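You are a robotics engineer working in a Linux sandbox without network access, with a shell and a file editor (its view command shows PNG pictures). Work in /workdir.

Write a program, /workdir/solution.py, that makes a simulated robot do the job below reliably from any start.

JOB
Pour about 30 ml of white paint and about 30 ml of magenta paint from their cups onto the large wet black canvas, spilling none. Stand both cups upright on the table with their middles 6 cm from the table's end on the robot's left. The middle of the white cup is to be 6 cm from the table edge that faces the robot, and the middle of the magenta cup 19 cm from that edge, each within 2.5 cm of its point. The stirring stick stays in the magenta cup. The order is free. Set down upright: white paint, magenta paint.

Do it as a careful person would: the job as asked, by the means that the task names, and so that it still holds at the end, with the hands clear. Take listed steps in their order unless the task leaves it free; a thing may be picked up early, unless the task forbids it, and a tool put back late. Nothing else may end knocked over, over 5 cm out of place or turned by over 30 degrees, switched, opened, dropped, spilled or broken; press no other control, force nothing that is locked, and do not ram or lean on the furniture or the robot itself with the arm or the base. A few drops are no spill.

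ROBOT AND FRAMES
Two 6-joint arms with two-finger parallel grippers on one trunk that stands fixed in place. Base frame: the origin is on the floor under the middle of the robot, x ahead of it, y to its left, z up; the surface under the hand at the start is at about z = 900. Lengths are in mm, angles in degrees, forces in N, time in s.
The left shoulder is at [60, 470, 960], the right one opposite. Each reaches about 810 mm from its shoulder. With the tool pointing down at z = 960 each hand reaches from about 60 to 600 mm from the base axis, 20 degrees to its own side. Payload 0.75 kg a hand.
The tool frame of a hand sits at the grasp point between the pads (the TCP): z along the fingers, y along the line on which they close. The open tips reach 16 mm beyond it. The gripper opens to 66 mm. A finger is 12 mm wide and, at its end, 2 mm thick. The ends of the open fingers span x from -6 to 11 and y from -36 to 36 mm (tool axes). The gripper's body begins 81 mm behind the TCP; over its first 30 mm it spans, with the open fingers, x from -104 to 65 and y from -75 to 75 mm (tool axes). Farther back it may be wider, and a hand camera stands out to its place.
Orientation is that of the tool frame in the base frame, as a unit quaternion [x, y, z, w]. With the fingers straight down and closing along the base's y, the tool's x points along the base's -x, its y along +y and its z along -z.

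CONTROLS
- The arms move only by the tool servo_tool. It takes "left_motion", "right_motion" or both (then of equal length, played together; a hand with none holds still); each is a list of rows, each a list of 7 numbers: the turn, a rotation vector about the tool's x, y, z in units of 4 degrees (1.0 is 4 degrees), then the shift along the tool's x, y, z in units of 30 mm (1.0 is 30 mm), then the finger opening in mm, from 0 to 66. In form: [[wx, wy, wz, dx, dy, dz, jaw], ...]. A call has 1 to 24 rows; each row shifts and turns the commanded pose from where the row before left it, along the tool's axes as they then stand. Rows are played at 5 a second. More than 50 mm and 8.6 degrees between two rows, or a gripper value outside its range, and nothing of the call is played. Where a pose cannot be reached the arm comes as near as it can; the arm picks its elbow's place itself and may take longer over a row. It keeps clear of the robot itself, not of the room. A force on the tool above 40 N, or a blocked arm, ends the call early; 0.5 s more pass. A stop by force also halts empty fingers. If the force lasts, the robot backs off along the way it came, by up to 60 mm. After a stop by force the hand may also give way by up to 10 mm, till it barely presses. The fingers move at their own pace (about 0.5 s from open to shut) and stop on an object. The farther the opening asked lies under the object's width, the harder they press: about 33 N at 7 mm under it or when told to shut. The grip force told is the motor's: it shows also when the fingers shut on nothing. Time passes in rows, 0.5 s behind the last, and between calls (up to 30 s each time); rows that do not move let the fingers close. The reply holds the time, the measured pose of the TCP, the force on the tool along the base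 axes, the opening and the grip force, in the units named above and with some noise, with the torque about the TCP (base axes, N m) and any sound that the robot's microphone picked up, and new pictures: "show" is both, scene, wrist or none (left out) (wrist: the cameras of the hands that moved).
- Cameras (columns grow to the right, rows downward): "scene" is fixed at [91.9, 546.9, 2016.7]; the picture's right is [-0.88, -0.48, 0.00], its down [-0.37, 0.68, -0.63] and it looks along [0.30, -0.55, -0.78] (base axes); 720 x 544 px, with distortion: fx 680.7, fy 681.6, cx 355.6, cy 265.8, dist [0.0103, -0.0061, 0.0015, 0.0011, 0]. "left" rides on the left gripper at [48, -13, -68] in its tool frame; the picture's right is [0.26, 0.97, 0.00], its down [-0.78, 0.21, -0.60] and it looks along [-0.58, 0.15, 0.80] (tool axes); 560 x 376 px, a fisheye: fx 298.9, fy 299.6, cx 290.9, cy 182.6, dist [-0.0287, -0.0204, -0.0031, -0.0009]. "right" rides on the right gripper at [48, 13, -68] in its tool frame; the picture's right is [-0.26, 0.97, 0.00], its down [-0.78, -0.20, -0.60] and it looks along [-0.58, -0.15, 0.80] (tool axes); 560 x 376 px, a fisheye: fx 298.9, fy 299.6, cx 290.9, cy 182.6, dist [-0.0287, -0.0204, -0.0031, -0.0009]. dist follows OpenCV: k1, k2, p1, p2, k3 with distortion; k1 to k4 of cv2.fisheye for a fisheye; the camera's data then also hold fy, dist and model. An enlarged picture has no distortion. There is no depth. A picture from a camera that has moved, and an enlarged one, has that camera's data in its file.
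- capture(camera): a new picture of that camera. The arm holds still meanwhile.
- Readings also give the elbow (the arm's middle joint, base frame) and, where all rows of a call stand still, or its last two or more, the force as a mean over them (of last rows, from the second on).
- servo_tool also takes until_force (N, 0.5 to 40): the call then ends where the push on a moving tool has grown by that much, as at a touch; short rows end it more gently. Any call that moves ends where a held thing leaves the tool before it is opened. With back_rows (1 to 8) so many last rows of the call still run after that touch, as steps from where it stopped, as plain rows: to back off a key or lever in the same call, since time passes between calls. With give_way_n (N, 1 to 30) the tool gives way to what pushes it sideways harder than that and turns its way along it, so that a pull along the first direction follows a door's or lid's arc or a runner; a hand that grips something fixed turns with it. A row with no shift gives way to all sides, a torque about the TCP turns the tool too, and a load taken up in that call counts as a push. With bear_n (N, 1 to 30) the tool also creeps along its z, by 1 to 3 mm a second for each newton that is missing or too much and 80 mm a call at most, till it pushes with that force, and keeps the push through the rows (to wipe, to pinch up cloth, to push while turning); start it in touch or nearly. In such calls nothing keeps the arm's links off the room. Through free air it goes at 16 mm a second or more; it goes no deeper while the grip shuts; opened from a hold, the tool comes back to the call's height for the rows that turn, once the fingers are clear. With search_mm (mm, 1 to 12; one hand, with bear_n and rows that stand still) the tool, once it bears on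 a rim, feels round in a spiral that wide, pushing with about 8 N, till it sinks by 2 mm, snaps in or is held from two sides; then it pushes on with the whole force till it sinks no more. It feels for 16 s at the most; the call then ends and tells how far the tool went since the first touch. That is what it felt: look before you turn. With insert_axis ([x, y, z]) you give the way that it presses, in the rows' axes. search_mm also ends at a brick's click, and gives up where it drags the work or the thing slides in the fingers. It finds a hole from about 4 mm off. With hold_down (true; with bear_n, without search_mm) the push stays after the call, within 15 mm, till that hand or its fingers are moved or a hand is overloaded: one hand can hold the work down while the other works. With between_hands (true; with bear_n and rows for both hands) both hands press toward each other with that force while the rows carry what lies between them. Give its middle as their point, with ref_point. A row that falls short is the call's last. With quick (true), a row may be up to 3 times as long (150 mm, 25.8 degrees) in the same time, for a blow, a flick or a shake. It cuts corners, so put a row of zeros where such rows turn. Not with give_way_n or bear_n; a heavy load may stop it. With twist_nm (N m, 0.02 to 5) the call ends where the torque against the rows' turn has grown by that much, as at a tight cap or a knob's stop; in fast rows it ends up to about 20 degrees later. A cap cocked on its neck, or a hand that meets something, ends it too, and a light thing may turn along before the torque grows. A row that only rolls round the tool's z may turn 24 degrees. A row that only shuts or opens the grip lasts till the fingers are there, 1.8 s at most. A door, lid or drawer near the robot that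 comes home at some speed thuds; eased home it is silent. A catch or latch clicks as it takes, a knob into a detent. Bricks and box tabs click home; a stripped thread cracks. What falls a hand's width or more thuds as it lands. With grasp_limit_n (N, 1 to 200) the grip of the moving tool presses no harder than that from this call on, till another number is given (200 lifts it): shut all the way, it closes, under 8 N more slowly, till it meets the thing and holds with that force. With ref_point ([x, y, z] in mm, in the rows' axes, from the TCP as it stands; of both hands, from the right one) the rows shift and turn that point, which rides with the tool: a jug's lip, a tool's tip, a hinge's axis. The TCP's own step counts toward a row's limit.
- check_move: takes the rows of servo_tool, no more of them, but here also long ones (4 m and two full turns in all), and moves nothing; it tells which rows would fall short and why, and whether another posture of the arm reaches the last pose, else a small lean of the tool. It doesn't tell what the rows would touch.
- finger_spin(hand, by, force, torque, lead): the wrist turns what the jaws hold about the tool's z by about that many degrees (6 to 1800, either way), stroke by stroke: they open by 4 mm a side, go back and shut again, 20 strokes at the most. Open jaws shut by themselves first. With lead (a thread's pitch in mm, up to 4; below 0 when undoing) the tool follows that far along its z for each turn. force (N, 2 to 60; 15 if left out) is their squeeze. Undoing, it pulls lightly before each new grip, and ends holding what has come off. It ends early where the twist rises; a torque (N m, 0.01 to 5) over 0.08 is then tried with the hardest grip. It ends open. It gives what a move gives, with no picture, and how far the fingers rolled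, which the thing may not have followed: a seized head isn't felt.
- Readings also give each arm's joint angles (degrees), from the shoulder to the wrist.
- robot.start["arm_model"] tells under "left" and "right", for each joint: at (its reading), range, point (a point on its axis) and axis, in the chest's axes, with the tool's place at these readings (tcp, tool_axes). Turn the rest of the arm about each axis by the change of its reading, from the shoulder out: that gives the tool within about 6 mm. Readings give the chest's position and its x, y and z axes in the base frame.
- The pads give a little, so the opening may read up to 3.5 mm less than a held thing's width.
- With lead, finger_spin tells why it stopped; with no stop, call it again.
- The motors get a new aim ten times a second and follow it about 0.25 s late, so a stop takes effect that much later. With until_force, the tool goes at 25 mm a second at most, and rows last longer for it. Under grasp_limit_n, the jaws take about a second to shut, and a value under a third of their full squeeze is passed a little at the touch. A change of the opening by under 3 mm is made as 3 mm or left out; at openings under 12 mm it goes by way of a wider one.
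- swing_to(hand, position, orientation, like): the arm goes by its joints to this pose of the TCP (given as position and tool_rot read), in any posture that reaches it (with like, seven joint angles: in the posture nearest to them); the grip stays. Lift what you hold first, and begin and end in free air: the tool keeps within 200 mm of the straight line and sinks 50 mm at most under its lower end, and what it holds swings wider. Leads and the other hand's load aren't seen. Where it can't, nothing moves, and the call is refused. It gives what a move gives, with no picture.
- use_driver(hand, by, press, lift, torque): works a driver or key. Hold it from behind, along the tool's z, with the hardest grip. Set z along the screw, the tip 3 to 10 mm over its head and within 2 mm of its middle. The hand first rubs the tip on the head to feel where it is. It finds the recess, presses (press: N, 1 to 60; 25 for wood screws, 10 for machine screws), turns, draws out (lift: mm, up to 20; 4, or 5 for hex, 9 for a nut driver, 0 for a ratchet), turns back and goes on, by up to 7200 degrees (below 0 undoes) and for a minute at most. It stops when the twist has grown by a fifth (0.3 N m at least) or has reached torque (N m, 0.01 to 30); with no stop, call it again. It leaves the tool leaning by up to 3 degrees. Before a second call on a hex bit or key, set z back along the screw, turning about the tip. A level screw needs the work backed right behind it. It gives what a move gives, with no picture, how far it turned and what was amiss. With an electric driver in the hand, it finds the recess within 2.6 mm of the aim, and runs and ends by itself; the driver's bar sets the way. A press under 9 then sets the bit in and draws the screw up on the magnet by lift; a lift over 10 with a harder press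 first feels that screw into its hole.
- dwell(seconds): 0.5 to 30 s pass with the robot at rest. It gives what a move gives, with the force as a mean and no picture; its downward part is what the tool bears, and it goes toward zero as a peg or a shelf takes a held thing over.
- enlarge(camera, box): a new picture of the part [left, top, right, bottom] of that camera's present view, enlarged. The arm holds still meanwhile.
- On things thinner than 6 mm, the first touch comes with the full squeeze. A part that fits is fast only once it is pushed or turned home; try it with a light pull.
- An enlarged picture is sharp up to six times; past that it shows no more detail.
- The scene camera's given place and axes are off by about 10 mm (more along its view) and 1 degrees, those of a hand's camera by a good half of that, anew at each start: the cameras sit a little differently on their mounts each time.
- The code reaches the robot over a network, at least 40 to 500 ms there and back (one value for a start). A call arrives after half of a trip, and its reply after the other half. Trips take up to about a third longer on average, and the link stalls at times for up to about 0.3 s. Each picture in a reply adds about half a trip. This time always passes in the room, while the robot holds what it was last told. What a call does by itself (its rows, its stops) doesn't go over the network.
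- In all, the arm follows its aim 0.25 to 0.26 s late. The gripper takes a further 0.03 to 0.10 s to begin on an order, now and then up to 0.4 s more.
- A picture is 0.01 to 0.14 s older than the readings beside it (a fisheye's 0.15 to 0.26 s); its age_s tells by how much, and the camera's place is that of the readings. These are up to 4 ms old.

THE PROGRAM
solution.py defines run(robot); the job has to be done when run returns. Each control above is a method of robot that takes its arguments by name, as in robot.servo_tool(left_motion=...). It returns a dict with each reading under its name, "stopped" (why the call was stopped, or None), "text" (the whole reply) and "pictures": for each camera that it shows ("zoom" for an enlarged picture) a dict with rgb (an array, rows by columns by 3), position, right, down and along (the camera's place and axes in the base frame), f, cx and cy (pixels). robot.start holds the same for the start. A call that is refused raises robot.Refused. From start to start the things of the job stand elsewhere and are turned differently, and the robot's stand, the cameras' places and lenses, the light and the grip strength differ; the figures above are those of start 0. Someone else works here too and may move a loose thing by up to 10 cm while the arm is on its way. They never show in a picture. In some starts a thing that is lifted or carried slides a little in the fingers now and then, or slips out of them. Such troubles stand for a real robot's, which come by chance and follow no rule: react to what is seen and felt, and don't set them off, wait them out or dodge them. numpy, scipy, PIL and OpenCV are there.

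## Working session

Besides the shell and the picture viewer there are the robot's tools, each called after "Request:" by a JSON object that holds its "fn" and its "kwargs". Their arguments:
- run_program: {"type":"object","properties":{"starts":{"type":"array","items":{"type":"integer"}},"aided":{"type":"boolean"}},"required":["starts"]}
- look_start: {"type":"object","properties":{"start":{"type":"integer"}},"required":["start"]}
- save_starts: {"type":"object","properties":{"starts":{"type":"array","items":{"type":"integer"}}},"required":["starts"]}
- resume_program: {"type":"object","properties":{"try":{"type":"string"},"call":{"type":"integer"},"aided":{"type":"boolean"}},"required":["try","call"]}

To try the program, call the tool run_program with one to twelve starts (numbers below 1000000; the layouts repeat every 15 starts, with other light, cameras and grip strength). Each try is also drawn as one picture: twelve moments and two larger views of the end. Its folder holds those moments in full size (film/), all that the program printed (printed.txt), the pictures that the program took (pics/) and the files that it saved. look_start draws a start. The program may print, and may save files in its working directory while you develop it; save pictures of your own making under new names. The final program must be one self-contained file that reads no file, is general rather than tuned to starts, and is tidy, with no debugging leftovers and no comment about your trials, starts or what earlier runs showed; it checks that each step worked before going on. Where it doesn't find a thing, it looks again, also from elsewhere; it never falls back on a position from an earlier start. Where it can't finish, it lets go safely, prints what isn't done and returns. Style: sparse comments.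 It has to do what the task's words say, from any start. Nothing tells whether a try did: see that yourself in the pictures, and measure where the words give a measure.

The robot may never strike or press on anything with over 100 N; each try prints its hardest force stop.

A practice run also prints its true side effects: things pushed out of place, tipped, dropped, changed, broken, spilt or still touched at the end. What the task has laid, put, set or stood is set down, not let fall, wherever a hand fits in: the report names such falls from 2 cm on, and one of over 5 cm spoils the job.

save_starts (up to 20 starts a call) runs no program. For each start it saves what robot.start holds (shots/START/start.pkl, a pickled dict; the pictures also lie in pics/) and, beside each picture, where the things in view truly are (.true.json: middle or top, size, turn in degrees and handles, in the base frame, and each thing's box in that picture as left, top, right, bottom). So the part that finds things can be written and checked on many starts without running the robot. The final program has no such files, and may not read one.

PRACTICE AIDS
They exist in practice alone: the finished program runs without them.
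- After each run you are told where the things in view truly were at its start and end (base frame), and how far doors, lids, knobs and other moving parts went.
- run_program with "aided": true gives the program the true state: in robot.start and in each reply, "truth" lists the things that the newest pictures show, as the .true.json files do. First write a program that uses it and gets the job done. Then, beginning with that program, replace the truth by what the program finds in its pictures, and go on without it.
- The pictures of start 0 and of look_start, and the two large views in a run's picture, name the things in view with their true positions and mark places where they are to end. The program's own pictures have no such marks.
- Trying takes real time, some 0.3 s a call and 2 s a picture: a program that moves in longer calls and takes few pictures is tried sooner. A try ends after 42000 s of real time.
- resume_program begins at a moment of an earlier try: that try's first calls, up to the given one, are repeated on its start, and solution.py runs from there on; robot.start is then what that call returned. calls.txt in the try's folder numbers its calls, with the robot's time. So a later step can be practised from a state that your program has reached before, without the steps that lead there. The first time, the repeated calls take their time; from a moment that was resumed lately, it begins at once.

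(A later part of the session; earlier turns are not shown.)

Request:
{"fn": "run_program", "kwargs": {"starts": [1,2,4,7,9,10], "aided": true}}

```text
start 1: the program ran to its end; ended at 188 s after 95 calls; force stops 0; side effects: cup magenta broken; cup white broken; picture: runs/009_start1/film.png
truly, at the start (base frame, mm): white paint cup middle [449.0, 122.0, 948.0], turned 23.0 degrees; large wet canvas middle [609.0, -209.0, 925.0], turned 5.0 degrees; island top middle [879.0, -541.0, 881.0], turned 90.0 degrees; magenta paint cup middle [559.0, 116.0, 947.0], turned 90.0 degrees; white-dipped stirring stick middle [339.0, -589.0, 901.0], turned -75.0 degrees; silicone spatula middle [440.0, -704.0, 907.0], turned -8.0 degrees
truly, at the end (base frame, mm): white paint cup middle [349.0, 118.0, 948.0], turned 8.0 degrees; large wet canvas middle [609.0, -209.0, 925.0], turned 5.0 degrees; island top middle [879.0, -541.0, 881.0], turned 90.0 degrees; magenta paint cup middle [478.0, 111.0, 947.0], turned 66.0 degrees; magenta-dipped stirring stick middle [491.0, 100.0, 971.0], turned -29.0 degrees; copper-dipped stirring stick middle [625.0, 80.0, 901.0], turned -172.0 degrees; white-dipped stirring stick middle [339.0, -589.0, 901.0], turned -75.0 degrees; gold paint cup middle [731.0, 116.0, 948.0], turned 90.0 degrees; silicone spatula middle [440.0, -704.0, 907.0], turned -8.0 degrees; gold-dipped stirring stick middle [743.0, 103.0, 971.0], turned -48.0 degrees; measuring jug middle [697.0, -675.0, 962.0], turned -171.0 degrees
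truly, parts that move: torch gas knob turns from 0 (shut) to 90 (open) degrees: 0 at the start, 0 to 0 on the way, 0 at the end; torch igniter button slides from 0 (shut) to 6 (open) mm: -0 at the start, -0 to -0 on the way, -0 at the end
 -50.  1076.1] err [ 1.7  0.1 -3.9] rot [0.7 0.2 0.1] F [1.6, -0.2, 5.6] w 47.2 9.7 q [51.5, 25.0, 0.0, 86.5, 171.7, 15.9, -63.2]
th72.0 6577 t 75.7 p [ 463.3  -50.  1075.1] err [ 1.7  0.3 -4.9] rot [0.9 0.2 0.1] F [-1.1, 2.8, 4.9] w 47.0 10.9 q [51.6, 25.1, 0.0, 86.9, 173.3, 16.7, -66.8]
down t 96.4 p [350.9 125.6 945.4] err [1.4 1.3 0.4] rot [ 0.7 -0.3  0. ] F [0.2, 1.2, 7.1] w 44.3 9.8 q [37.3, 9.0, 0.0, 136.8, 137.5, 46.6, 22.6]
at t 114.0 p [559.5 114.6 945.5] err [-1.   2.3 -1.5] rot [0.5 0.  0.3] F [-13.2, 6.9, 2.8] w 65.9 0.0 q [22.6, 34.3, 0.0, 91.4, 104.7, 45.0, 54.3]
shut t 116.5 p [560.  113.3 945.8] err [-0.5  1.  -1.2] rot [0.5 0.  0.1] F [-10.8, 7.6, 3.0] w 54.5 9.5 q [22.7, 34.5, 0.0, 91.1, 104.8, 44.9, 54.4]
up t 120.7 p [ 566.1  108.5 1106. ] err [  5.6  -3.8 -31. ] rot [ 1.8  2.4 -0.1] F [1.1, -1.3, -9.6] w 51.0 10.1 q [22.8, 24.2, 0.0, 74.1, 73.6, 45.6, 97.2]
{'name': 'magenta paint cup', 'centre': [564.0, 101.0, 1104.0], 'size': [72.0, 72.0, 94.0], 'yaw': 66.0, 'tilt': 2, 'foot_top_z': [1055.0, 1153.0]}
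over t 130.0 p [ 578.4  -41.4 1054.5] err [  3.7  -1.5 -25.5] rot [ 1.8  1.8 -0.3] F [9.1, -4.9, -4.1] w 50.8 9.7 q [39.8, 41.8, 0.0, 56.4, 71.7, 18.9, 62.2]
th48.5 0 t 133.5 p [ 579.3  -41.6 1050.9] err [  3.7  -2.  -29.1] rot [ 2.   1.5 -0.2] F [12.0, -7.8, -6.8] w 50.8 10.0 q [40.1, 41.8, 0.0, 57.9, 78.8, 16.8, 48.6]
th51.0 0 t 136.6 p [ 580.   -41.3 1050.2] err [  4.2  -1.8 -29.8] rot [2.  1.5 0. ] F [12.9, -8.5, -4.8] w 50.8 10.0 q [40.3, 41.7, 0.0, 58.5, 82.6, 15.9, 42.5]
th53.5 0 t 139.8 p [ 580.   -41.4 1050.5] err [  4.2  -1.9 -29.5] rot [ 2.2  1.7 -0.2] F [10.5, -6.0, -4.9] w 50.8 9.7 q [40.4, 41.6, 0.0, 58.8, 84.1, 15.5, 38.5]
th56.0 359 t 142.9 p [ 579.8  -41.3 1051. ] err [  4.1  -1.8 -29. ] rot [ 2.1  1.6 -0.4] F [12.5, -8.6, -5.5] w 50.8 9.7 q [40.4, 41.6, 0.0, 59.2, 87.7, 15.2, 32.5]
th58.0 2143 t 147.2 p [ 580.1  -40.8 1050. ] err [  4.5  -1.2 -30. ] rot [ 1.9  1.6 -0.2] F [11.2, -8.3, -5.2] w 50.8 10.2 q [40.5, 41.5, 0.0, 59.9, 92.5, 14.7, 26.0]
th60.0 4237 t 151.4 p [ 579.6  -40.9 1049.5] err [  4.2  -1.3 -30.5] rot [ 2.   1.5 -0.1] F [11.4, -8.9, -6.0] w 50.8 10.1 q [40.7, 41.4, 0.0, 60.4, 96.0, 14.3, 20.5]
th62.0 6526 t 155.7 p [ 579.7  -40.8 1050.5] err [  4.5  -1.1 -29.5] rot [ 1.9  1.6 -0.1] F [9.1, -7.1, -6.8] w 50.8 9.3 q [40.7, 41.3, 0.0, 60.8, 99.3, 14.1, 15.3]
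down t 176.0 p [480.7 124.5 945. ] err [1.2 0.2 0. ] rot [ 0.8 -0.3 -0.3] F [1.4, -2.4, 5.6] w 50.0 9.8 q [25.6, 23.6, 0.0, 111.4, 115.6, 46.1, 40.8]

start 2: the program ran to its end; ended at 186 s after 107 calls; force stops 0; side effects: cup magenta broken; cup white broken; picture: runs/009_start2/film.png
truly, at the start (base frame, mm): white paint cup middle [438.0, 206.0, 948.0], turned 179.0 degrees; large wet canvas middle [619.0, -235.0, 925.0], turned 10.0 degrees; island top middle [879.0, -491.0, 881.0], turned 90.0 degrees; magenta paint cup middle [559.0, 166.0, 947.0], turned 90.0 degrees; white-dipped stirring stick middle [339.0, -539.0, 901.0], turned -75.0 degrees; silicone spatula middle [440.0, -654.0, 907.0], turned -8.0 degrees; magenta-dipped stirring stick middle [564.0, 183.0, 971.0], turned 75.0 degrees; navy-dipped stirring stick middle [670.0, -632.0, 971.0], turned -157.0 degrees
truly, at the end (base frame, mm): white paint cup middle [371.0, 172.0, 948.0], turned -160.0 degrees; large wet canvas middle [619.0, -235.0, 925.0], turned 10.0 degrees; island top middle [879.0, -491.0, 881.0], turned 90.0 degrees; magenta paint cup middle [499.0, 168.0, 947.0], turned 121.0 degrees; magenta-dipped stirring stick middle [493.0, 183.0, 970.0], turned 110.0 degrees; white-dipped stirring stick middle [339.0, -539.0, 901.0], turned -75.0 degrees; copper-dipped stirring stick middle [626.0, 130.0, 901.0], turned -171.0 degrees; silicone spatula middle [440.0, -654.0, 907.0], turned -8.0 degrees; gold paint cup middle [731.0, 166.0, 948.0], turned 90.0 degrees; gold-dipped stirring stick middle [743.0, 153.0, 971.0], turned -48.0 degrees; navy-dipped stirring stick middle [670.0, -632.0, 971.0], turned -157.0 degrees; measuring jug middle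 [697.0, -625.0, 962.0], turned -171.0 degrees
truly, parts that move: torch gas knob turns from 0 (shut) to 90 (open) degrees: 0 at the start, 0 to 0 on the way, 0 at the end; torch igniter button slides from 0 (shut) to 6 (open) mm: -0 at the start, -0 to -0 on the way, -0 at the end
lt': 2, 'foot_top_z': [1061.0, 1160.0]}
over t 120.2 p [ 571.   -78.1 1036.3] err [  5.7  -3.3 -43.7] rot [ 1.9  3.7 -1.1] F [21.3, -14.6, -8.0] w 52.1 9.8 q [42.8, 48.2, 0.0, 47.3, 59.6, 18.6, 76.6]
th48.5 0 t 123.3 p [ 571.3  -77.9 1036.2] err [  4.8  -3.6 -43.8] rot [ 2.3  3.1 -1.3] F [7.3, -4.7, -7.8] w 52.1 9.5 q [43.1, 47.8, 0.0, 48.9, 64.3, 16.4, 64.9]
th51.0 0 t 125.9 p [ 571.8  -77.9 1036.3] err [  5.   -3.7 -43.7] rot [ 2.1  3.2 -1. ] F [15.5, -10.6, -9.2] w 52.1 9.8 q [43.3, 47.7, 0.0, 49.4, 66.7, 15.2, 60.4]
th53.5 0 t 128.5 p [ 571.8  -77.8 1036.5] err [  4.8  -3.7 -43.5] rot [ 2.   3.2 -1.3] F [17.7, -12.4, -7.6] w 52.1 9.9 q [43.3, 47.6, 0.0, 50.0, 70.4, 14.7, 54.2]
th56.0 0 t 131.1 p [ 572.1  -77.7 1036.8] err [  5.1  -3.6 -43.2] rot [ 2.1  3.2 -1.3] F [17.2, -12.5, -10.3] w 52.1 10.3 q [43.4, 47.4, 0.0, 50.5, 72.6, 13.9, 49.6]
th58.5 0 t 133.8 p [ 571.8  -77.8 1036.8] err [  4.8  -3.7 -43.2] rot [ 2.2  3.4 -1.3] F [10.6, -6.6, -9.8] w 52.1 9.9 q [43.6, 47.3, 0.0, 50.9, 75.2, 13.3, 44.7]
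th61.0 0 t 136.4 p [ 572.4  -78.  1038.5] err [  5.6  -3.8 -41.5] rot [ 1.8  3.3 -0.9] F [15.1, -10.5, -10.5] w 52.1 9.8 q [43.7, 47.2, 0.0, 51.4, 80.3, 12.3, 37.4]
th63.5 660 t 139.0 p [ 572.3  -77.4 1037. ] err [  5.8  -3.1 -43. ] rot [ 2.   3.4 -1. ] F [14.4, -11.7, -11.0] w 52.1 9.8 q [43.8, 47.1, 0.0, 52.1, 84.0, 11.8, 31.2]
th65.5 0 t 142.6 p [ 572.   -78.3 1040.1] err [  5.8  -3.8 -39.9] rot [ 1.9  3.  -1. ] F [9.5, -7.4, -10.2] w 52.1 10.0 q [43.9, 47.0, 0.0, 52.3, 88.3, 11.4, 24.8]
th68.0 0 t 145.2 p [ 571.8  -78.3 1040.1] err [  6.1  -3.6 -39.9] rot [ 1.8  2.8 -0.9] F [12.3, -12.2, -11.6] w 52.1 9.9 q [44.0, 46.9, 0.0, 53.0, 95.8, 11.1, 14.9]
th70.5 0 t 147.9 p [ 571.2  -78.8 1039.9] err [  6.1  -3.9 -40.1] rot [ 2.   3.2 -0.9] F [12.7, -11.7, -11.4] w 52.1 9.5 q [44.2, 46.8, 0.0, 53.3, 98.2, 10.8, 10.3]
th73.0 0 t 150.5 p [ 570.1  -79.2 1040.3] err [  5.7  -4.  -39.7] rot [ 1.9  3.1 -0.7] F [11.7, -13.1, -10.3] w 52.1 9.5 q [44.4, 46.7, 0.0, 54.0, 106.0, 10.5, 0.2]
th75.5 0 t 153.1 p [ 569.9  -78.9 1040.8] err [  6.3  -3.4 -39.2] rot [ 2.2  2.8 -0.9] F [10.7, -12.6, -11.5] w 51.8 9.8 q [44.5, 46.6, 0.0, 54.4, 110.5, 10.7, -7.1]
th78.0 14682 t 155.8 p [ 568.6  -79.  1039.9] err [  5.9  -3.1 -40.1] rot [ 2.3  2.7 -0.8] F [11.0, -12.8, -10.8] w 51.8 9.5 q [44.7, 46.4, 0.0, 55.4, 118.6, 10.8, -17.7]
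down t 175.6 p [484.5 176.  943.1] err [ 5.   1.7 -1.9] rot [ 0.3  0.9 -1.1] F [2.5, -0.8, 5.7] w 50.5 9.4 q [17.8, 22.2, 0.0, 114.5, 108.6, 52.7, 43.1]

start 4: the program ran to its end; ended at 179 s after 119 calls; force stops 0; side effects: stick used was pushed out of place; picture: runs/009_start4/film.png
truly, at the start (base frame, mm): white paint cup middle [428.0, 197.0, 948.0], turned -75.0 degrees; large wet canvas middle [554.0, -184.0, 925.0], turned 172.0 degrees; island top middle [879.0, -491.0, 881.0], turned 90.0 degrees; magenta paint cup middle [559.0, 166.0, 947.0], turned 90.0 degrees; white-dipped stirring stick middle [339.0, -539.0, 901.0], turned -75.0 degrees; silicone spatula middle [440.0, -654.0, 907.0], turned -8.0 degrees; magenta-dipped stirring stick middle [564.0, 183.0, 971.0], turned 75.0 degrees; navy-dipped stirring stick middle [670.0, -632.0, 971.0], turned -157.0 degrees
truly, at the end (base frame, mm): white paint cup middle [397.0, 125.0, 948.0], turned -104.0 degrees; large wet canvas middle [554.0, -184.0, 925.0], turned 172.0 degrees; island top middle [879.0, -491.0, 881.0], turned 90.0 degrees; magenta paint cup middle [621.0, 105.0, 947.0], turned 49.0 degrees; white-dipped stirring stick middle [339.0, -539.0, 901.0], turned -75.0 degrees; magenta-dipped stirring stick middle [635.0, 114.0, 970.0], turned 37.0 degrees; copper-dipped stirring stick middle [652.0, 92.0, 901.0], turned -131.0 degrees; silicone spatula middle [440.0, -654.0, 907.0], turned -8.0 degrees; gold paint cup middle [731.0, 166.0, 948.0], turned 90.0 degrees; gold-dipped stirring stick middle [742.0, 154.0, 970.0], turned -47.0 degrees; navy-dipped stirring stick middle [670.0, -632.0, 971.0], turned -157.0 degrees; measuring jug middle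 [697.0, -625.0, 962.0], turned -171.0 degrees
truly, parts that move: torch gas knob turns from 0 (shut) to 90 (open) degrees: 0 at the start, 0 to 0 on the way, 0 at the end; torch igniter button slides from 0 (shut) to 6 (open) mm: -0 at the start, -0 to -0 on the way, -0 at the end
0.5] F [10.3, -6.2, -1.9] w 0.0 5.9 q [35.0, 43.5, 0.0, 53.8, 77.0, 22.3, 49.7]
th51.0 0 t 122.7 p [ 615.5   -7.2 1055.9] err [  3.5  -1.8 -24.1] rot [ 1.6  1.2 -0.5] F [13.7, -9.4, -1.5] w 0.0 6.2 q [35.0, 43.5, 0.0, 54.5, 79.5, 21.7, 44.9]
th53.5 0 t 125.0 p [ 616.2   -6.3 1052.2] err [  4.1  -0.9 -27.8] rot [ 2.   1.1 -0.3] F [17.0, -10.6, -3.7] w 0.0 6.3 q [35.1, 43.4, 0.0, 55.5, 82.1, 20.8, 39.6]
th56.0 0 t 127.3 p [ 616.8   -6.3 1051.5] err [  4.8  -0.9 -28.5] rot [ 1.7  1.5 -0. ] F [15.9, -9.2, -4.6] w 0.0 5.8 q [35.2, 43.4, 0.0, 56.1, 85.4, 20.0, 34.3]
th58.5 0 t 129.6 p [ 616.6   -7.1 1053. ] err [  4.7  -1.6 -27. ] rot [ 1.5  1.5 -0.1] F [12.4, -8.0, -4.0] w 0.0 6.3 q [35.3, 43.3, 0.0, 56.3, 87.4, 19.7, 30.0]
th61.0 0 t 131.9 p [ 616.6   -6.6 1051.7] err [  5.   -1.  -28.3] rot [ 1.7  1.6 -0.2] F [15.7, -10.2, -3.8] w 0.0 6.0 q [35.3, 43.3, 0.0, 56.9, 90.4, 19.6, 24.7]
th63.5 0 t 134.2 p [ 616.2   -6.6 1047.9] err [  4.9  -0.9 -32.1] rot [1.9 1.5 0.1] F [16.9, -11.0, -5.6] w 0.0 5.8 q [35.6, 43.2, 0.0, 58.1, 95.3, 18.7, 17.1]
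th66.0 0 t 136.6 p [ 616.2   -6.8 1049.2] err [  5.4  -0.9 -30.8] rot [1.7 1.6 0.1] F [16.8, -11.0, -5.9] w 0.0 5.9 q [35.7, 43.1, 0.0, 58.4, 98.0, 18.6, 12.2]
th68.5 0 t 138.9 p [ 615.1   -7.2 1047.3] err [  4.9  -1.  -32.7] rot [ 2.1  1.9 -0.1] F [14.2, -8.9, -5.4] w 0.0 6.3 q [35.8, 43.1, 0.0, 59.0, 100.5, 18.4, 7.3]
th71.0 0 t 141.2 p [ 614.9   -7.4 1048.7] err [  5.4  -1.  -31.3] rot [ 2.1  1.8 -0.1] F [15.3, -10.7, -6.5] w 0.0 6.4 q [35.9, 43.0, 0.0, 59.3, 103.3, 18.4, 2.2]
th73.5 0 t 143.5 p [ 614.1   -8.2 1048.3] err [  5.4  -1.4 -31.7] rot [ 1.9  2.  -0.1] F [11.7, -8.0, -4.6] w 0.0 6.6 q [36.1, 42.9, 0.0, 60.0, 107.5, 18.4, -4.2]
th76.0 0 t 145.8 p [ 614.3   -8.  1050.3] err [  6.4  -0.9 -29.7] rot [1.8 1.5 0.1] F [16.2, -12.2, -4.3] w 0.0 6.0 q [36.2, 42.9, 0.0, 60.3, 111.4, 18.4, -10.6]
th78.5 0 t 148.1 p [ 612.5   -8.8 1048.6] err [  5.6  -1.3 -31.4] rot [ 1.9  1.6 -0.1] F [10.6, -8.9, -5.1] w 0.0 5.4 q [36.3, 42.8, 0.0, 61.1, 114.6, 18.8, -16.3]
th81.0 0 t 150.4 p [ 611.2  -10.2 1050. ] err [  5.4  -2.3 -30. ] rot [ 1.9  1.8 -0.1] F [15.0, -11.1, -5.0] w 0.0 5.9 q [36.6, 42.7, 0.0, 61.4, 117.4, 18.8, -21.2]
th83.5 0 t 152.7 p [ 610.9   -9.8 1048.4] err [  6.3  -1.4 -31.6] rot [2.4 1.6 0.1] F [9.7, -8.2, -6.0] w 0.0 6.9 q [36.7, 42.6, 0.0, 62.1, 120.7, 19.0, -27.4]
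down t 169.9 p [481.4 175.2 947.7] err [1.9 0.9 2.7] rot [ 0.7 -0.6 -0.3] F [0.9, -1.3, 5.7] w 0.0 6.1 q [18.4, 20.8, 0.0, 115.8, 110.3, 51.6, 41.0]

start 7: the program ran to its end; ended at 150 s after 91 calls; force stops 0; side effects: cup magenta broken; cup white broken; spilled 4 ml, and the words allow no drop; picture: runs/009_start7/film.png
truly, at the start (base frame, mm): white paint cup middle [454.0, 195.0, 948.0], turned -99.0 degrees; large wet canvas middle [568.0, -150.0, 925.0], turned -179.0 degrees; island top middle [879.0, -491.0, 881.0], turned 90.0 degrees; magenta paint cup middle [559.0, 166.0, 947.0], turned 90.0 degrees; white-dipped stirring stick middle [339.0, -539.0, 901.0], turned -75.0 degrees; silicone spatula middle [440.0, -654.0, 907.0], turned -8.0 degrees; magenta-dipped stirring stick middle [564.0, 183.0, 971.0], turned 75.0 degrees; navy-dipped stirring stick middle [670.0, -632.0, 971.0], turned -157.0 degrees
truly, at the end (base frame, mm): white paint cup middle [355.0, 177.0, 948.0], turned -99.0 degrees; large wet canvas middle [567.0, -148.0, 925.0], turned -179.0 degrees; island top middle [879.0, -491.0, 881.0], turned 90.0 degrees; magenta paint cup middle [486.0, 175.0, 947.0], turned 97.0 degrees; magenta-dipped stirring stick middle [475.0, 185.0, 973.0], turned 121.0 degrees; white-dipped stirring stick middle [339.0, -539.0, 901.0], turned -75.0 degrees; copper-dipped stirring stick middle [625.0, 133.0, 901.0], turned -174.0 degrees; silicone spatula middle [440.0, -654.0, 907.0], turned -8.0 degrees; gold paint cup middle [731.0, 166.0, 948.0], turned 90.0 degrees; gold-dipped stirring stick middle [743.0, 153.0, 971.0], turned -48.0 degrees; navy-dipped stirring stick middle [670.0, -632.0, 971.0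], turned -157.0 degrees; measuring jug middle [697.0, -625.0, 962.0], turned -171.0 degrees
truly, parts that move: torch gas knob turns from 0 (shut) to 90 (open) degrees: 0 at the start, 0 to 0 on the way, 0 at the end; torch igniter button slides from 0 (shut) to 6 (open) mm: -0 at the start, -0 to -0 on the way, -0 at the end
 472.9   23.1 1077.7] err [ 0.8 -0.1 -2.3] rot [ 0.7 -0.5 -0.1] F [-2.8, 1.2, 3.0] w 44.4 10.0 q [43.8, 16.5, 0.0, 99.2, 150.3, 21.6, -39.8]
th67.0 7778 t 59.0 p [ 473.2   23.8 1076.4] err [ 1.4  0.7 -3.6] rot [0.7 0.  0.1] F [1.6, 0.0, 4.6] w 44.4 9.8 q [43.9, 16.5, 0.0, 99.6, 152.2, 21.9, -43.2]
down t 76.3 p [350.5 172.9 949. ] err [ 1.  -1.4  4. ] rot [-0.1 -0.7 -0.1] F [0.3, -4.2, 8.8] w 44.4 9.7 q [28.4, 5.5, 0.0, 142.3, 128.9, 52.4, 24.7]
at t 89.8 p [558.9 162.6 945.1] err [-1.6  0.3 -1.9] rot [ 0.5 -0.1 -0.2] F [-12.8, 5.7, 4.4] w 66.1 0.1 q [16.8, 32.0, 0.0, 96.1, 102.3, 50.3, 52.5]
shut t 92.6 p [559.1 161.8 945.2] err [-1.4 -0.5 -1.8] rot [ 0.4  0.2 -0.1] F [-12.0, 4.0, 4.6] w 53.6 9.3 q [16.9, 32.1, 0.0, 95.8, 102.1, 50.3, 53.1]
up t 96.3 p [ 566.   160.1 1106.5] err [  5.5  -2.2 -30.5] rot [1.4 2.5 0. ] F [4.3, -0.7, -9.5] w 51.3 8.8 q [16.9, 20.5, 0.0, 80.1, 76.4, 50.4, 92.2]
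{'name': 'magenta paint cup', 'centre': [570.0, 162.0, 1112.0], 'size': [72.0, 72.0, 94.0], 'yaw': 97.0, 'tilt': 2, 'foot_top_z': [1063.0, 1160.0]}
over t 104.7 p [ 588.2   24.5 1068. ] err [  2.4  -1.4 -12. ] rot [ 1.2  0.6 -0.4] F [6.4, -2.8, 1.5] w 50.5 9.7 q [33.3, 33.7, 0.0, 68.9, 88.0, 24.3, 43.4]
th48.5 0 t 107.5 p [ 588.9   24.9 1063.5] err [  2.1  -1.4 -16.5] rot [1.2 0.8 0. ] F [8.2, -3.5, 0.2] w 50.5 10.1 q [33.7, 33.7, 0.0, 70.5, 94.9, 22.6, 30.5]
th51.0 0 t 109.8 p [ 589.9   24.8 1063.5] err [  3.   -1.5 -16.5] rot [1.2 0.8 0.1] F [9.7, -5.2, 0.7] w 50.5 10.1 q [33.9, 33.7, 0.0, 70.9, 97.4, 22.1, 25.7]
th53.5 0 t 112.2 p [ 589.7   25.2 1062.1] err [  2.7  -1.2 -17.9] rot [1.4 1.  0. ] F [9.3, -5.2, -0.6] w 50.5 9.4 q [33.9, 33.7, 0.0, 71.4, 99.3, 21.8, 21.4]
th56.0 416 t 114.6 p [ 589.5   24.5 1063.2] err [  2.6  -1.8 -16.8] rot [ 1.2  0.7 -0.1] F [8.2, -5.5, -0.6] w 50.5 9.9 q [34.1, 33.7, 0.0, 71.8, 103.1, 21.7, 15.2]
th58.0 2503 t 118.2 p [ 589.6   25.  1061.6] err [  2.8  -1.3 -18.4] rot [1.2 1.  0. ] F [6.7, -4.3, -0.9] w 50.5 10.1 q [34.2, 33.6, 0.0, 72.3, 104.9, 21.5, 11.6]
th60.0 4784 t 121.5 p [ 588.2   23.9 1060.2] err [  1.6  -2.3 -19.8] rot [ 1.6  0.9 -0.2] F [0.6, -1.4, -1.9] w 50.5 9.6 q [34.4, 33.6, 0.0, 72.7, 106.8, 21.4, 7.5]
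th62.0 7531 t 124.9 p [ 589.1   24.4 1062.5] err [  2.7  -1.7 -17.5] rot [ 1.3  0.8 -0. ] F [8.9, -6.0, -1.2] w 50.5 10.5 q [34.4, 33.6, 0.0, 72.9, 109.4, 21.4, 3.2]
down t 141.7 p [479.8 172.2 946.7] err [ 0.3 -2.1  1.7] rot [ 0.5 -0.6 -0.1] F [0.0, -1.4, 7.6] w 50.2 10.4 q [18.9, 21.0, 0.0, 116.1, 111.3, 51.6, 40.3]

start 9: the program ran to its end; ended at 159 s after 95 calls; force stops 0; side effects: cup magenta broken; cup white broken; picture: runs/009_start9/film.png
truly, at the start (base frame, mm): white paint cup middle [466.0, 241.0, 948.0], turned 148.0 degrees; large wet canvas middle [604.0, -136.0, 909.0], turned 3.0 degrees; island top middle [929.0, -441.0, 881.0], turned 90.0 degrees; magenta paint cup middle [609.0, 216.0, 947.0], turned 90.0 degrees; white-dipped stirring stick middle [389.0, -489.0, 901.0], turned -75.0 degrees; silicone spatula middle [490.0, -604.0, 907.0], turned -8.0 degrees; magenta-dipped stirring stick middle [614.0, 233.0, 971.0], turned 75.0 degrees
truly, at the end (base frame, mm): white paint cup middle [397.0, 219.0, 948.0], turned 131.0 degrees; large wet canvas middle [604.0, -136.0, 909.0], turned 3.0 degrees; island top middle [929.0, -441.0, 881.0], turned 90.0 degrees; magenta paint cup middle [529.0, 218.0, 947.0], turned 71.0 degrees; magenta-dipped stirring stick middle [513.0, 227.0, 971.0], turned 139.0 degrees; white-dipped stirring stick middle [389.0, -489.0, 901.0], turned -75.0 degrees; copper-dipped stirring stick middle [675.0, 182.0, 901.0], turned -173.0 degrees; silicone spatula middle [490.0, -604.0, 907.0], turned -8.0 degrees; gold paint cup middle [781.0, 216.0, 948.0], turned 90.0 degrees; gold-dipped stirring stick middle [793.0, 203.0, 971.0], turned -48.0 degrees; navy-dipped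 stirring stick middle [720.0, -582.0, 971.0], turned -157.0 degrees; measuring jug middle [747.0, -575.0, 962.0], turned -171.0 degrees
truly, parts that move: torch gas knob turns from 0 (shut) to 90 (open) degrees: 0 at the start, 0 to 0 on the way, 0 at the end; torch igniter button slides from 0 (shut) to 6 (open) mm: -0 at the start, -0 to -0 on the way, -0 at the end
.7 946.3] err [3.8 0.4 1.3] rot [ 0.5 -0.5  0.2] F [3.6, -0.1, 6.4] w 44.9 9.9 q [13.9, 9.5, 0.0, 136.0, 112.6, 57.3, 32.1]
at t 90.9 p [609.3 213.3 942.9] err [-1.2  1.  -4.1] rot [ 0.6  0.3 -0.3] F [-18.2, 3.7, 2.7] w 65.5 0.0 q [9.3, 38.1, 0.0, 84.7, 92.9, 55.7, 60.8]
shut t 94.0 p [610.5 213.  943. ] err [ 0.   0.7 -4. ] rot [ 0.6  0.3 -0.2] F [-11.2, 2.8, 4.2] w 52.6 9.5 q [9.3, 38.3, 0.0, 84.2, 92.8, 55.7, 61.0]
up t 97.7 p [ 619.2  212.3 1108.1] err [  8.7   0.  -28.9] rot [ 0.9  2.8 -0. ] F [6.6, -0.2, -7.0] w 51.1 10.3 q [9.2, 28.9, 0.0, 66.4, 73.7, 59.2, 96.1]
{'name': 'magenta paint cup', 'centre': [618.0, 206.0, 1115.0], 'size': [72.0, 72.0, 94.0], 'yaw': 73.0, 'tilt': 2, 'foot_top_z': [1066.0, 1164.0]}
over t 106.4 p [ 585.3   35.8 1066.2] err [  3.5  -1.3 -13.8] rot [ 0.8  0.6 -0.2] F [10.1, -6.2, 1.2] w 50.3 9.8 q [32.4, 32.1, 0.0, 72.3, 92.1, 25.2, 39.0]
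th48.5 0 t 109.2 p [ 586.6   35.5 1065.9] err [  3.7  -2.1 -14.1] rot [ 0.6  0.9 -0.2] F [8.7, -5.0, 0.0] w 50.3 10.1 q [32.7, 32.0, 0.0, 73.2, 97.6, 24.1, 27.6]
th51.0 0 t 111.6 p [ 587.    35.9 1064.7] err [  3.9  -1.7 -15.3] rot [ 0.9  0.9 -0.3] F [6.8, -3.9, 0.0] w 50.3 9.9 q [32.8, 32.0, 0.0, 73.6, 99.2, 23.7, 23.5]
th53.5 0 t 114.0 p [ 587.7   36.5 1064.6] err [  4.5  -1.2 -15.4] rot [ 1.   0.8 -0.3] F [10.0, -5.1, 0.1] w 50.3 10.1 q [32.9, 32.0, 0.0, 74.1, 101.9, 23.4, 18.4]
th56.0 0 t 116.3 p [ 588.    35.8 1065.2] err [  4.8  -1.9 -14.8] rot [ 1.1  0.7 -0.1] F [10.6, -5.7, -0.2] w 50.3 10.1 q [33.1, 32.0, 0.0, 74.4, 104.4, 23.0, 13.5]
th58.5 0 t 118.7 p [ 588.3   36.6 1063.7] err [  5.2  -1.  -16.3] rot [ 1.3  0.9 -0.1] F [10.7, -6.5, 0.0] w 50.3 10.4 q [33.2, 32.0, 0.0, 74.9, 106.6, 22.8, 8.9]
th61.0 326 t 121.1 p [ 588.8   37.3 1063.8] err [  5.9  -0.3 -16.2] rot [0.9 0.9 0.2] F [9.4, -6.6, 0.2] w 50.3 9.7 q [33.2, 31.9, 0.0, 75.5, 110.6, 22.7, 2.9]
th63.0 2107 t 124.7 p [ 588.    36.6 1062.8] err [  5.4  -0.9 -17.2] rot [1.1 1.1 0.2] F [7.5, -4.3, -1.8] w 50.3 10.1 q [33.4, 31.9, 0.0, 75.9, 112.2, 22.6, -0.6]
th65.0 4002 t 128.3 p [ 586.9   35.6 1063.4] err [  4.6  -1.7 -16.6] rot [1.  0.9 0.1] F [9.3, -4.8, -0.5] w 50.3 9.8 q [33.6, 31.9, 0.0, 76.3, 115.0, 22.8, -5.3]
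th67.0 5805 t 131.7 p [ 587.    35.5 1063.8] err [  5.1  -1.7 -16.2] rot [1.1 1.2 0.1] F [6.7, -3.8, -0.8] w 50.3 9.7 q [33.7, 31.9, 0.0, 76.4, 116.2, 22.7, -8.3]
down t 149.7 p [534.  224.5 943.9] err [ 4.5  0.2 -1.1] rot [ 0.5 -0.3  0.1] F [3.0, -0.5, 5.1] w 49.9 9.7 q [9.5, 26.7, 0.0, 106.4, 100.6, 56.7, 47.5]

start 10: the program ran to its end; ended at 180 s after 97 calls; force stops 0; side effects: none; picture: runs/009_start10/film.png
truly, at the start (base frame, mm): white paint cup middle [455.0, 177.0, 948.0], turned -138.0 degrees; large wet canvas middle [661.0, -146.0, 925.0], turned -1.0 degrees; island top middle [879.0, -491.0, 881.0], turned 90.0 degrees; magenta paint cup middle [559.0, 166.0, 947.0], turned 90.0 degrees; white-dipped stirring stick middle [339.0, -539.0, 901.0], turned -75.0 degrees; silicone spatula middle [440.0, -654.0, 907.0], turned -8.0 degrees; magenta-dipped stirring stick middle [564.0, 183.0, 971.0], turned 75.0 degrees; navy-dipped stirring stick middle [670.0, -632.0, 971.0], turned -157.0 degrees
truly, at the end (base frame, mm): white paint cup middle [346.0, 163.0, 948.0], turned -178.0 degrees; large wet canvas middle [661.0, -146.0, 925.0], turned -1.0 degrees; island top middle [879.0, -491.0, 881.0], turned 90.0 degrees; magenta paint cup middle [476.0, 163.0, 947.0], turned 62.0 degrees; magenta-dipped stirring stick middle [491.0, 168.0, 971.0], turned 28.0 degrees; white-dipped stirring stick middle [339.0, -539.0, 901.0], turned -75.0 degrees; copper-dipped stirring stick middle [626.0, 128.0, 901.0], turned -169.0 degrees; silicone spatula middle [440.0, -654.0, 907.0], turned -8.0 degrees; gold paint cup middle [731.0, 166.0, 948.0], turned 90.0 degrees; gold-dipped stirring stick middle [743.0,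 153.0, 971.0], turned -48.0 degrees; navy-dipped stirring stick middle [670.0, -632.0, 971.0], turned -157.0 degrees; measuring jug middle [697.0, -625.0, 962.0], turned -171.0 degrees
truly, parts that move: torch gas knob turns from 0 (shut) to 90 (open) degrees: 0 at the start, 0 to 0 on the way, 0 at the end; torch igniter button slides from 0 (shut) to 6 (open) mm: -0 at the start, -0 to -0 on the way, -0 at the end
err [ 2.9  0.3 -3. ] rot [0.8 0.  0.4] F [1.1, -0.6, 3.4] w 48.6 10.4 q [40.6, 18.9, 0.0, 96.3, 145.1, 23.0, -39.9]
th72.0 7481 t 77.9 p [ 499.8   33.1 1078. ] err [ 2.  -0.2 -2. ] rot [ 0.8 -0.2  0.2] F [1.4, -1.4, 3.6] w 48.6 10.3 q [40.8, 18.9, 0.0, 96.5, 147.0, 23.8, -43.7]
down t 97.0 p [352.6 174.3 946.9] err [3.1 0.  1.9] rot [ 0.3 -0.9 -0.4] F [2.7, -3.0, 7.9] w 46.5 10.2 q [28.0, 5.9, 0.0, 142.1, 128.3, 52.4, 24.5]
at t 112.3 p [559.2 164.4 944.2] err [-1.3  2.1 -2.8] rot [ 0.5 -0.1 -0.2] F [-15.6, 5.2, 3.3] w 66.1 0.0 q [16.6, 32.1, 0.0, 96.0, 102.0, 50.6, 52.6]
shut t 115.0 p [560.9 163.6 945.1] err [ 0.4  1.3 -1.9] rot [ 0.3 -0.1  0.1] F [-6.4, 4.4, 2.4] w 52.8 11.2 q [16.6, 32.2, 0.0, 95.7, 102.2, 50.3, 52.9]
up t 118.9 p [ 566.8  162.3 1106.3] err [  6.3   0.  -30.7] rot [1.5 2.7 0.4] F [-0.7, 0.0, -10.4] w 52.5 10.0 q [16.7, 20.4, 0.0, 80.1, 76.2, 50.4, 92.5]
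{'name': 'magenta paint cup', 'centre': [566.0, 146.0, 1111.0], 'size': [72.0, 72.0, 94.0], 'yaw': 69.0, 'tilt': 1, 'foot_top_z': [1063.0, 1159.0]}
over t 127.8 p [ 615.4   31.5 1067. ] err [  3.   -0.9 -13. ] rot [ 1.3  0.5 -0.1] F [6.3, -3.3, 1.6] w 50.8 11.1 q [31.1, 38.1, 0.0, 61.5, 81.5, 26.4, 50.2]
th48.5 0 t 130.9 p [ 616.4   31.6 1063.9] err [  3.1  -1.2 -16.1] rot [ 1.1  1.1 -0.3] F [6.5, -2.8, 0.5] w 50.8 11.0 q [31.4, 38.1, 0.0, 62.7, 86.1, 25.1, 39.7]
th51.0 0 t 133.6 p [ 617.    32.5 1060.6] err [  3.5  -0.4 -19.4] rot [1.2 1.3 0.1] F [13.4, -7.1, 0.1] w 50.8 10.7 q [31.5, 38.0, 0.0, 63.7, 89.1, 24.4, 34.3]
th53.5 0 t 136.3 p [ 617.    32.4 1060.9] err [  3.4  -0.5 -19.1] rot [ 0.9  1.1 -0.1] F [13.0, -7.6, -0.4] w 50.8 11.6 q [31.5, 38.0, 0.0, 64.2, 92.3, 24.2, 28.7]
th56.0 979 t 139.0 p [ 617.2   32.3 1061.1] err [  3.7  -0.6 -18.9] rot [ 1.1  1.1 -0.4] F [12.6, -6.3, -1.0] w 50.8 10.7 q [31.6, 38.0, 0.0, 64.5, 93.5, 23.9, 25.0]
th58.0 3373 t 142.9 p [ 616.7   32.  1058.9] err [  3.3  -0.8 -21.1] rot [ 1.1  1.2 -0.1] F [11.0, -5.8, -2.3] w 50.8 10.9 q [31.8, 37.9, 0.0, 65.3, 96.6, 23.4, 20.1]
th60.0 5469 t 146.6 p [ 616.7   32.  1059.1] err [  3.5  -0.8 -20.9] rot [ 1.5  1.2 -0.1] F [9.2, -5.0, -2.2] w 50.8 11.0 q [31.9, 37.8, 0.0, 65.4, 97.1, 23.2, 17.5]
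th62.0 7372 t 150.5 p [ 617.4   32.3 1061.5] err [  4.4  -0.4 -18.5] rot [ 1.2  1.  -0.1] F [11.7, -6.7, -1.6] w 50.8 11.4 q [31.9, 37.8, 0.0, 65.7, 100.2, 23.1, 12.7]
down t 169.4 p [480.5 174.9 944.1] err [ 1.   0.6 -0.9] rot [ 0.5 -0.5  0.1] F [1.6, -1.7, 6.2] w 49.7 10.4 q [18.5, 21.2, 0.0, 116.3, 111.4, 51.7, 39.9]
```

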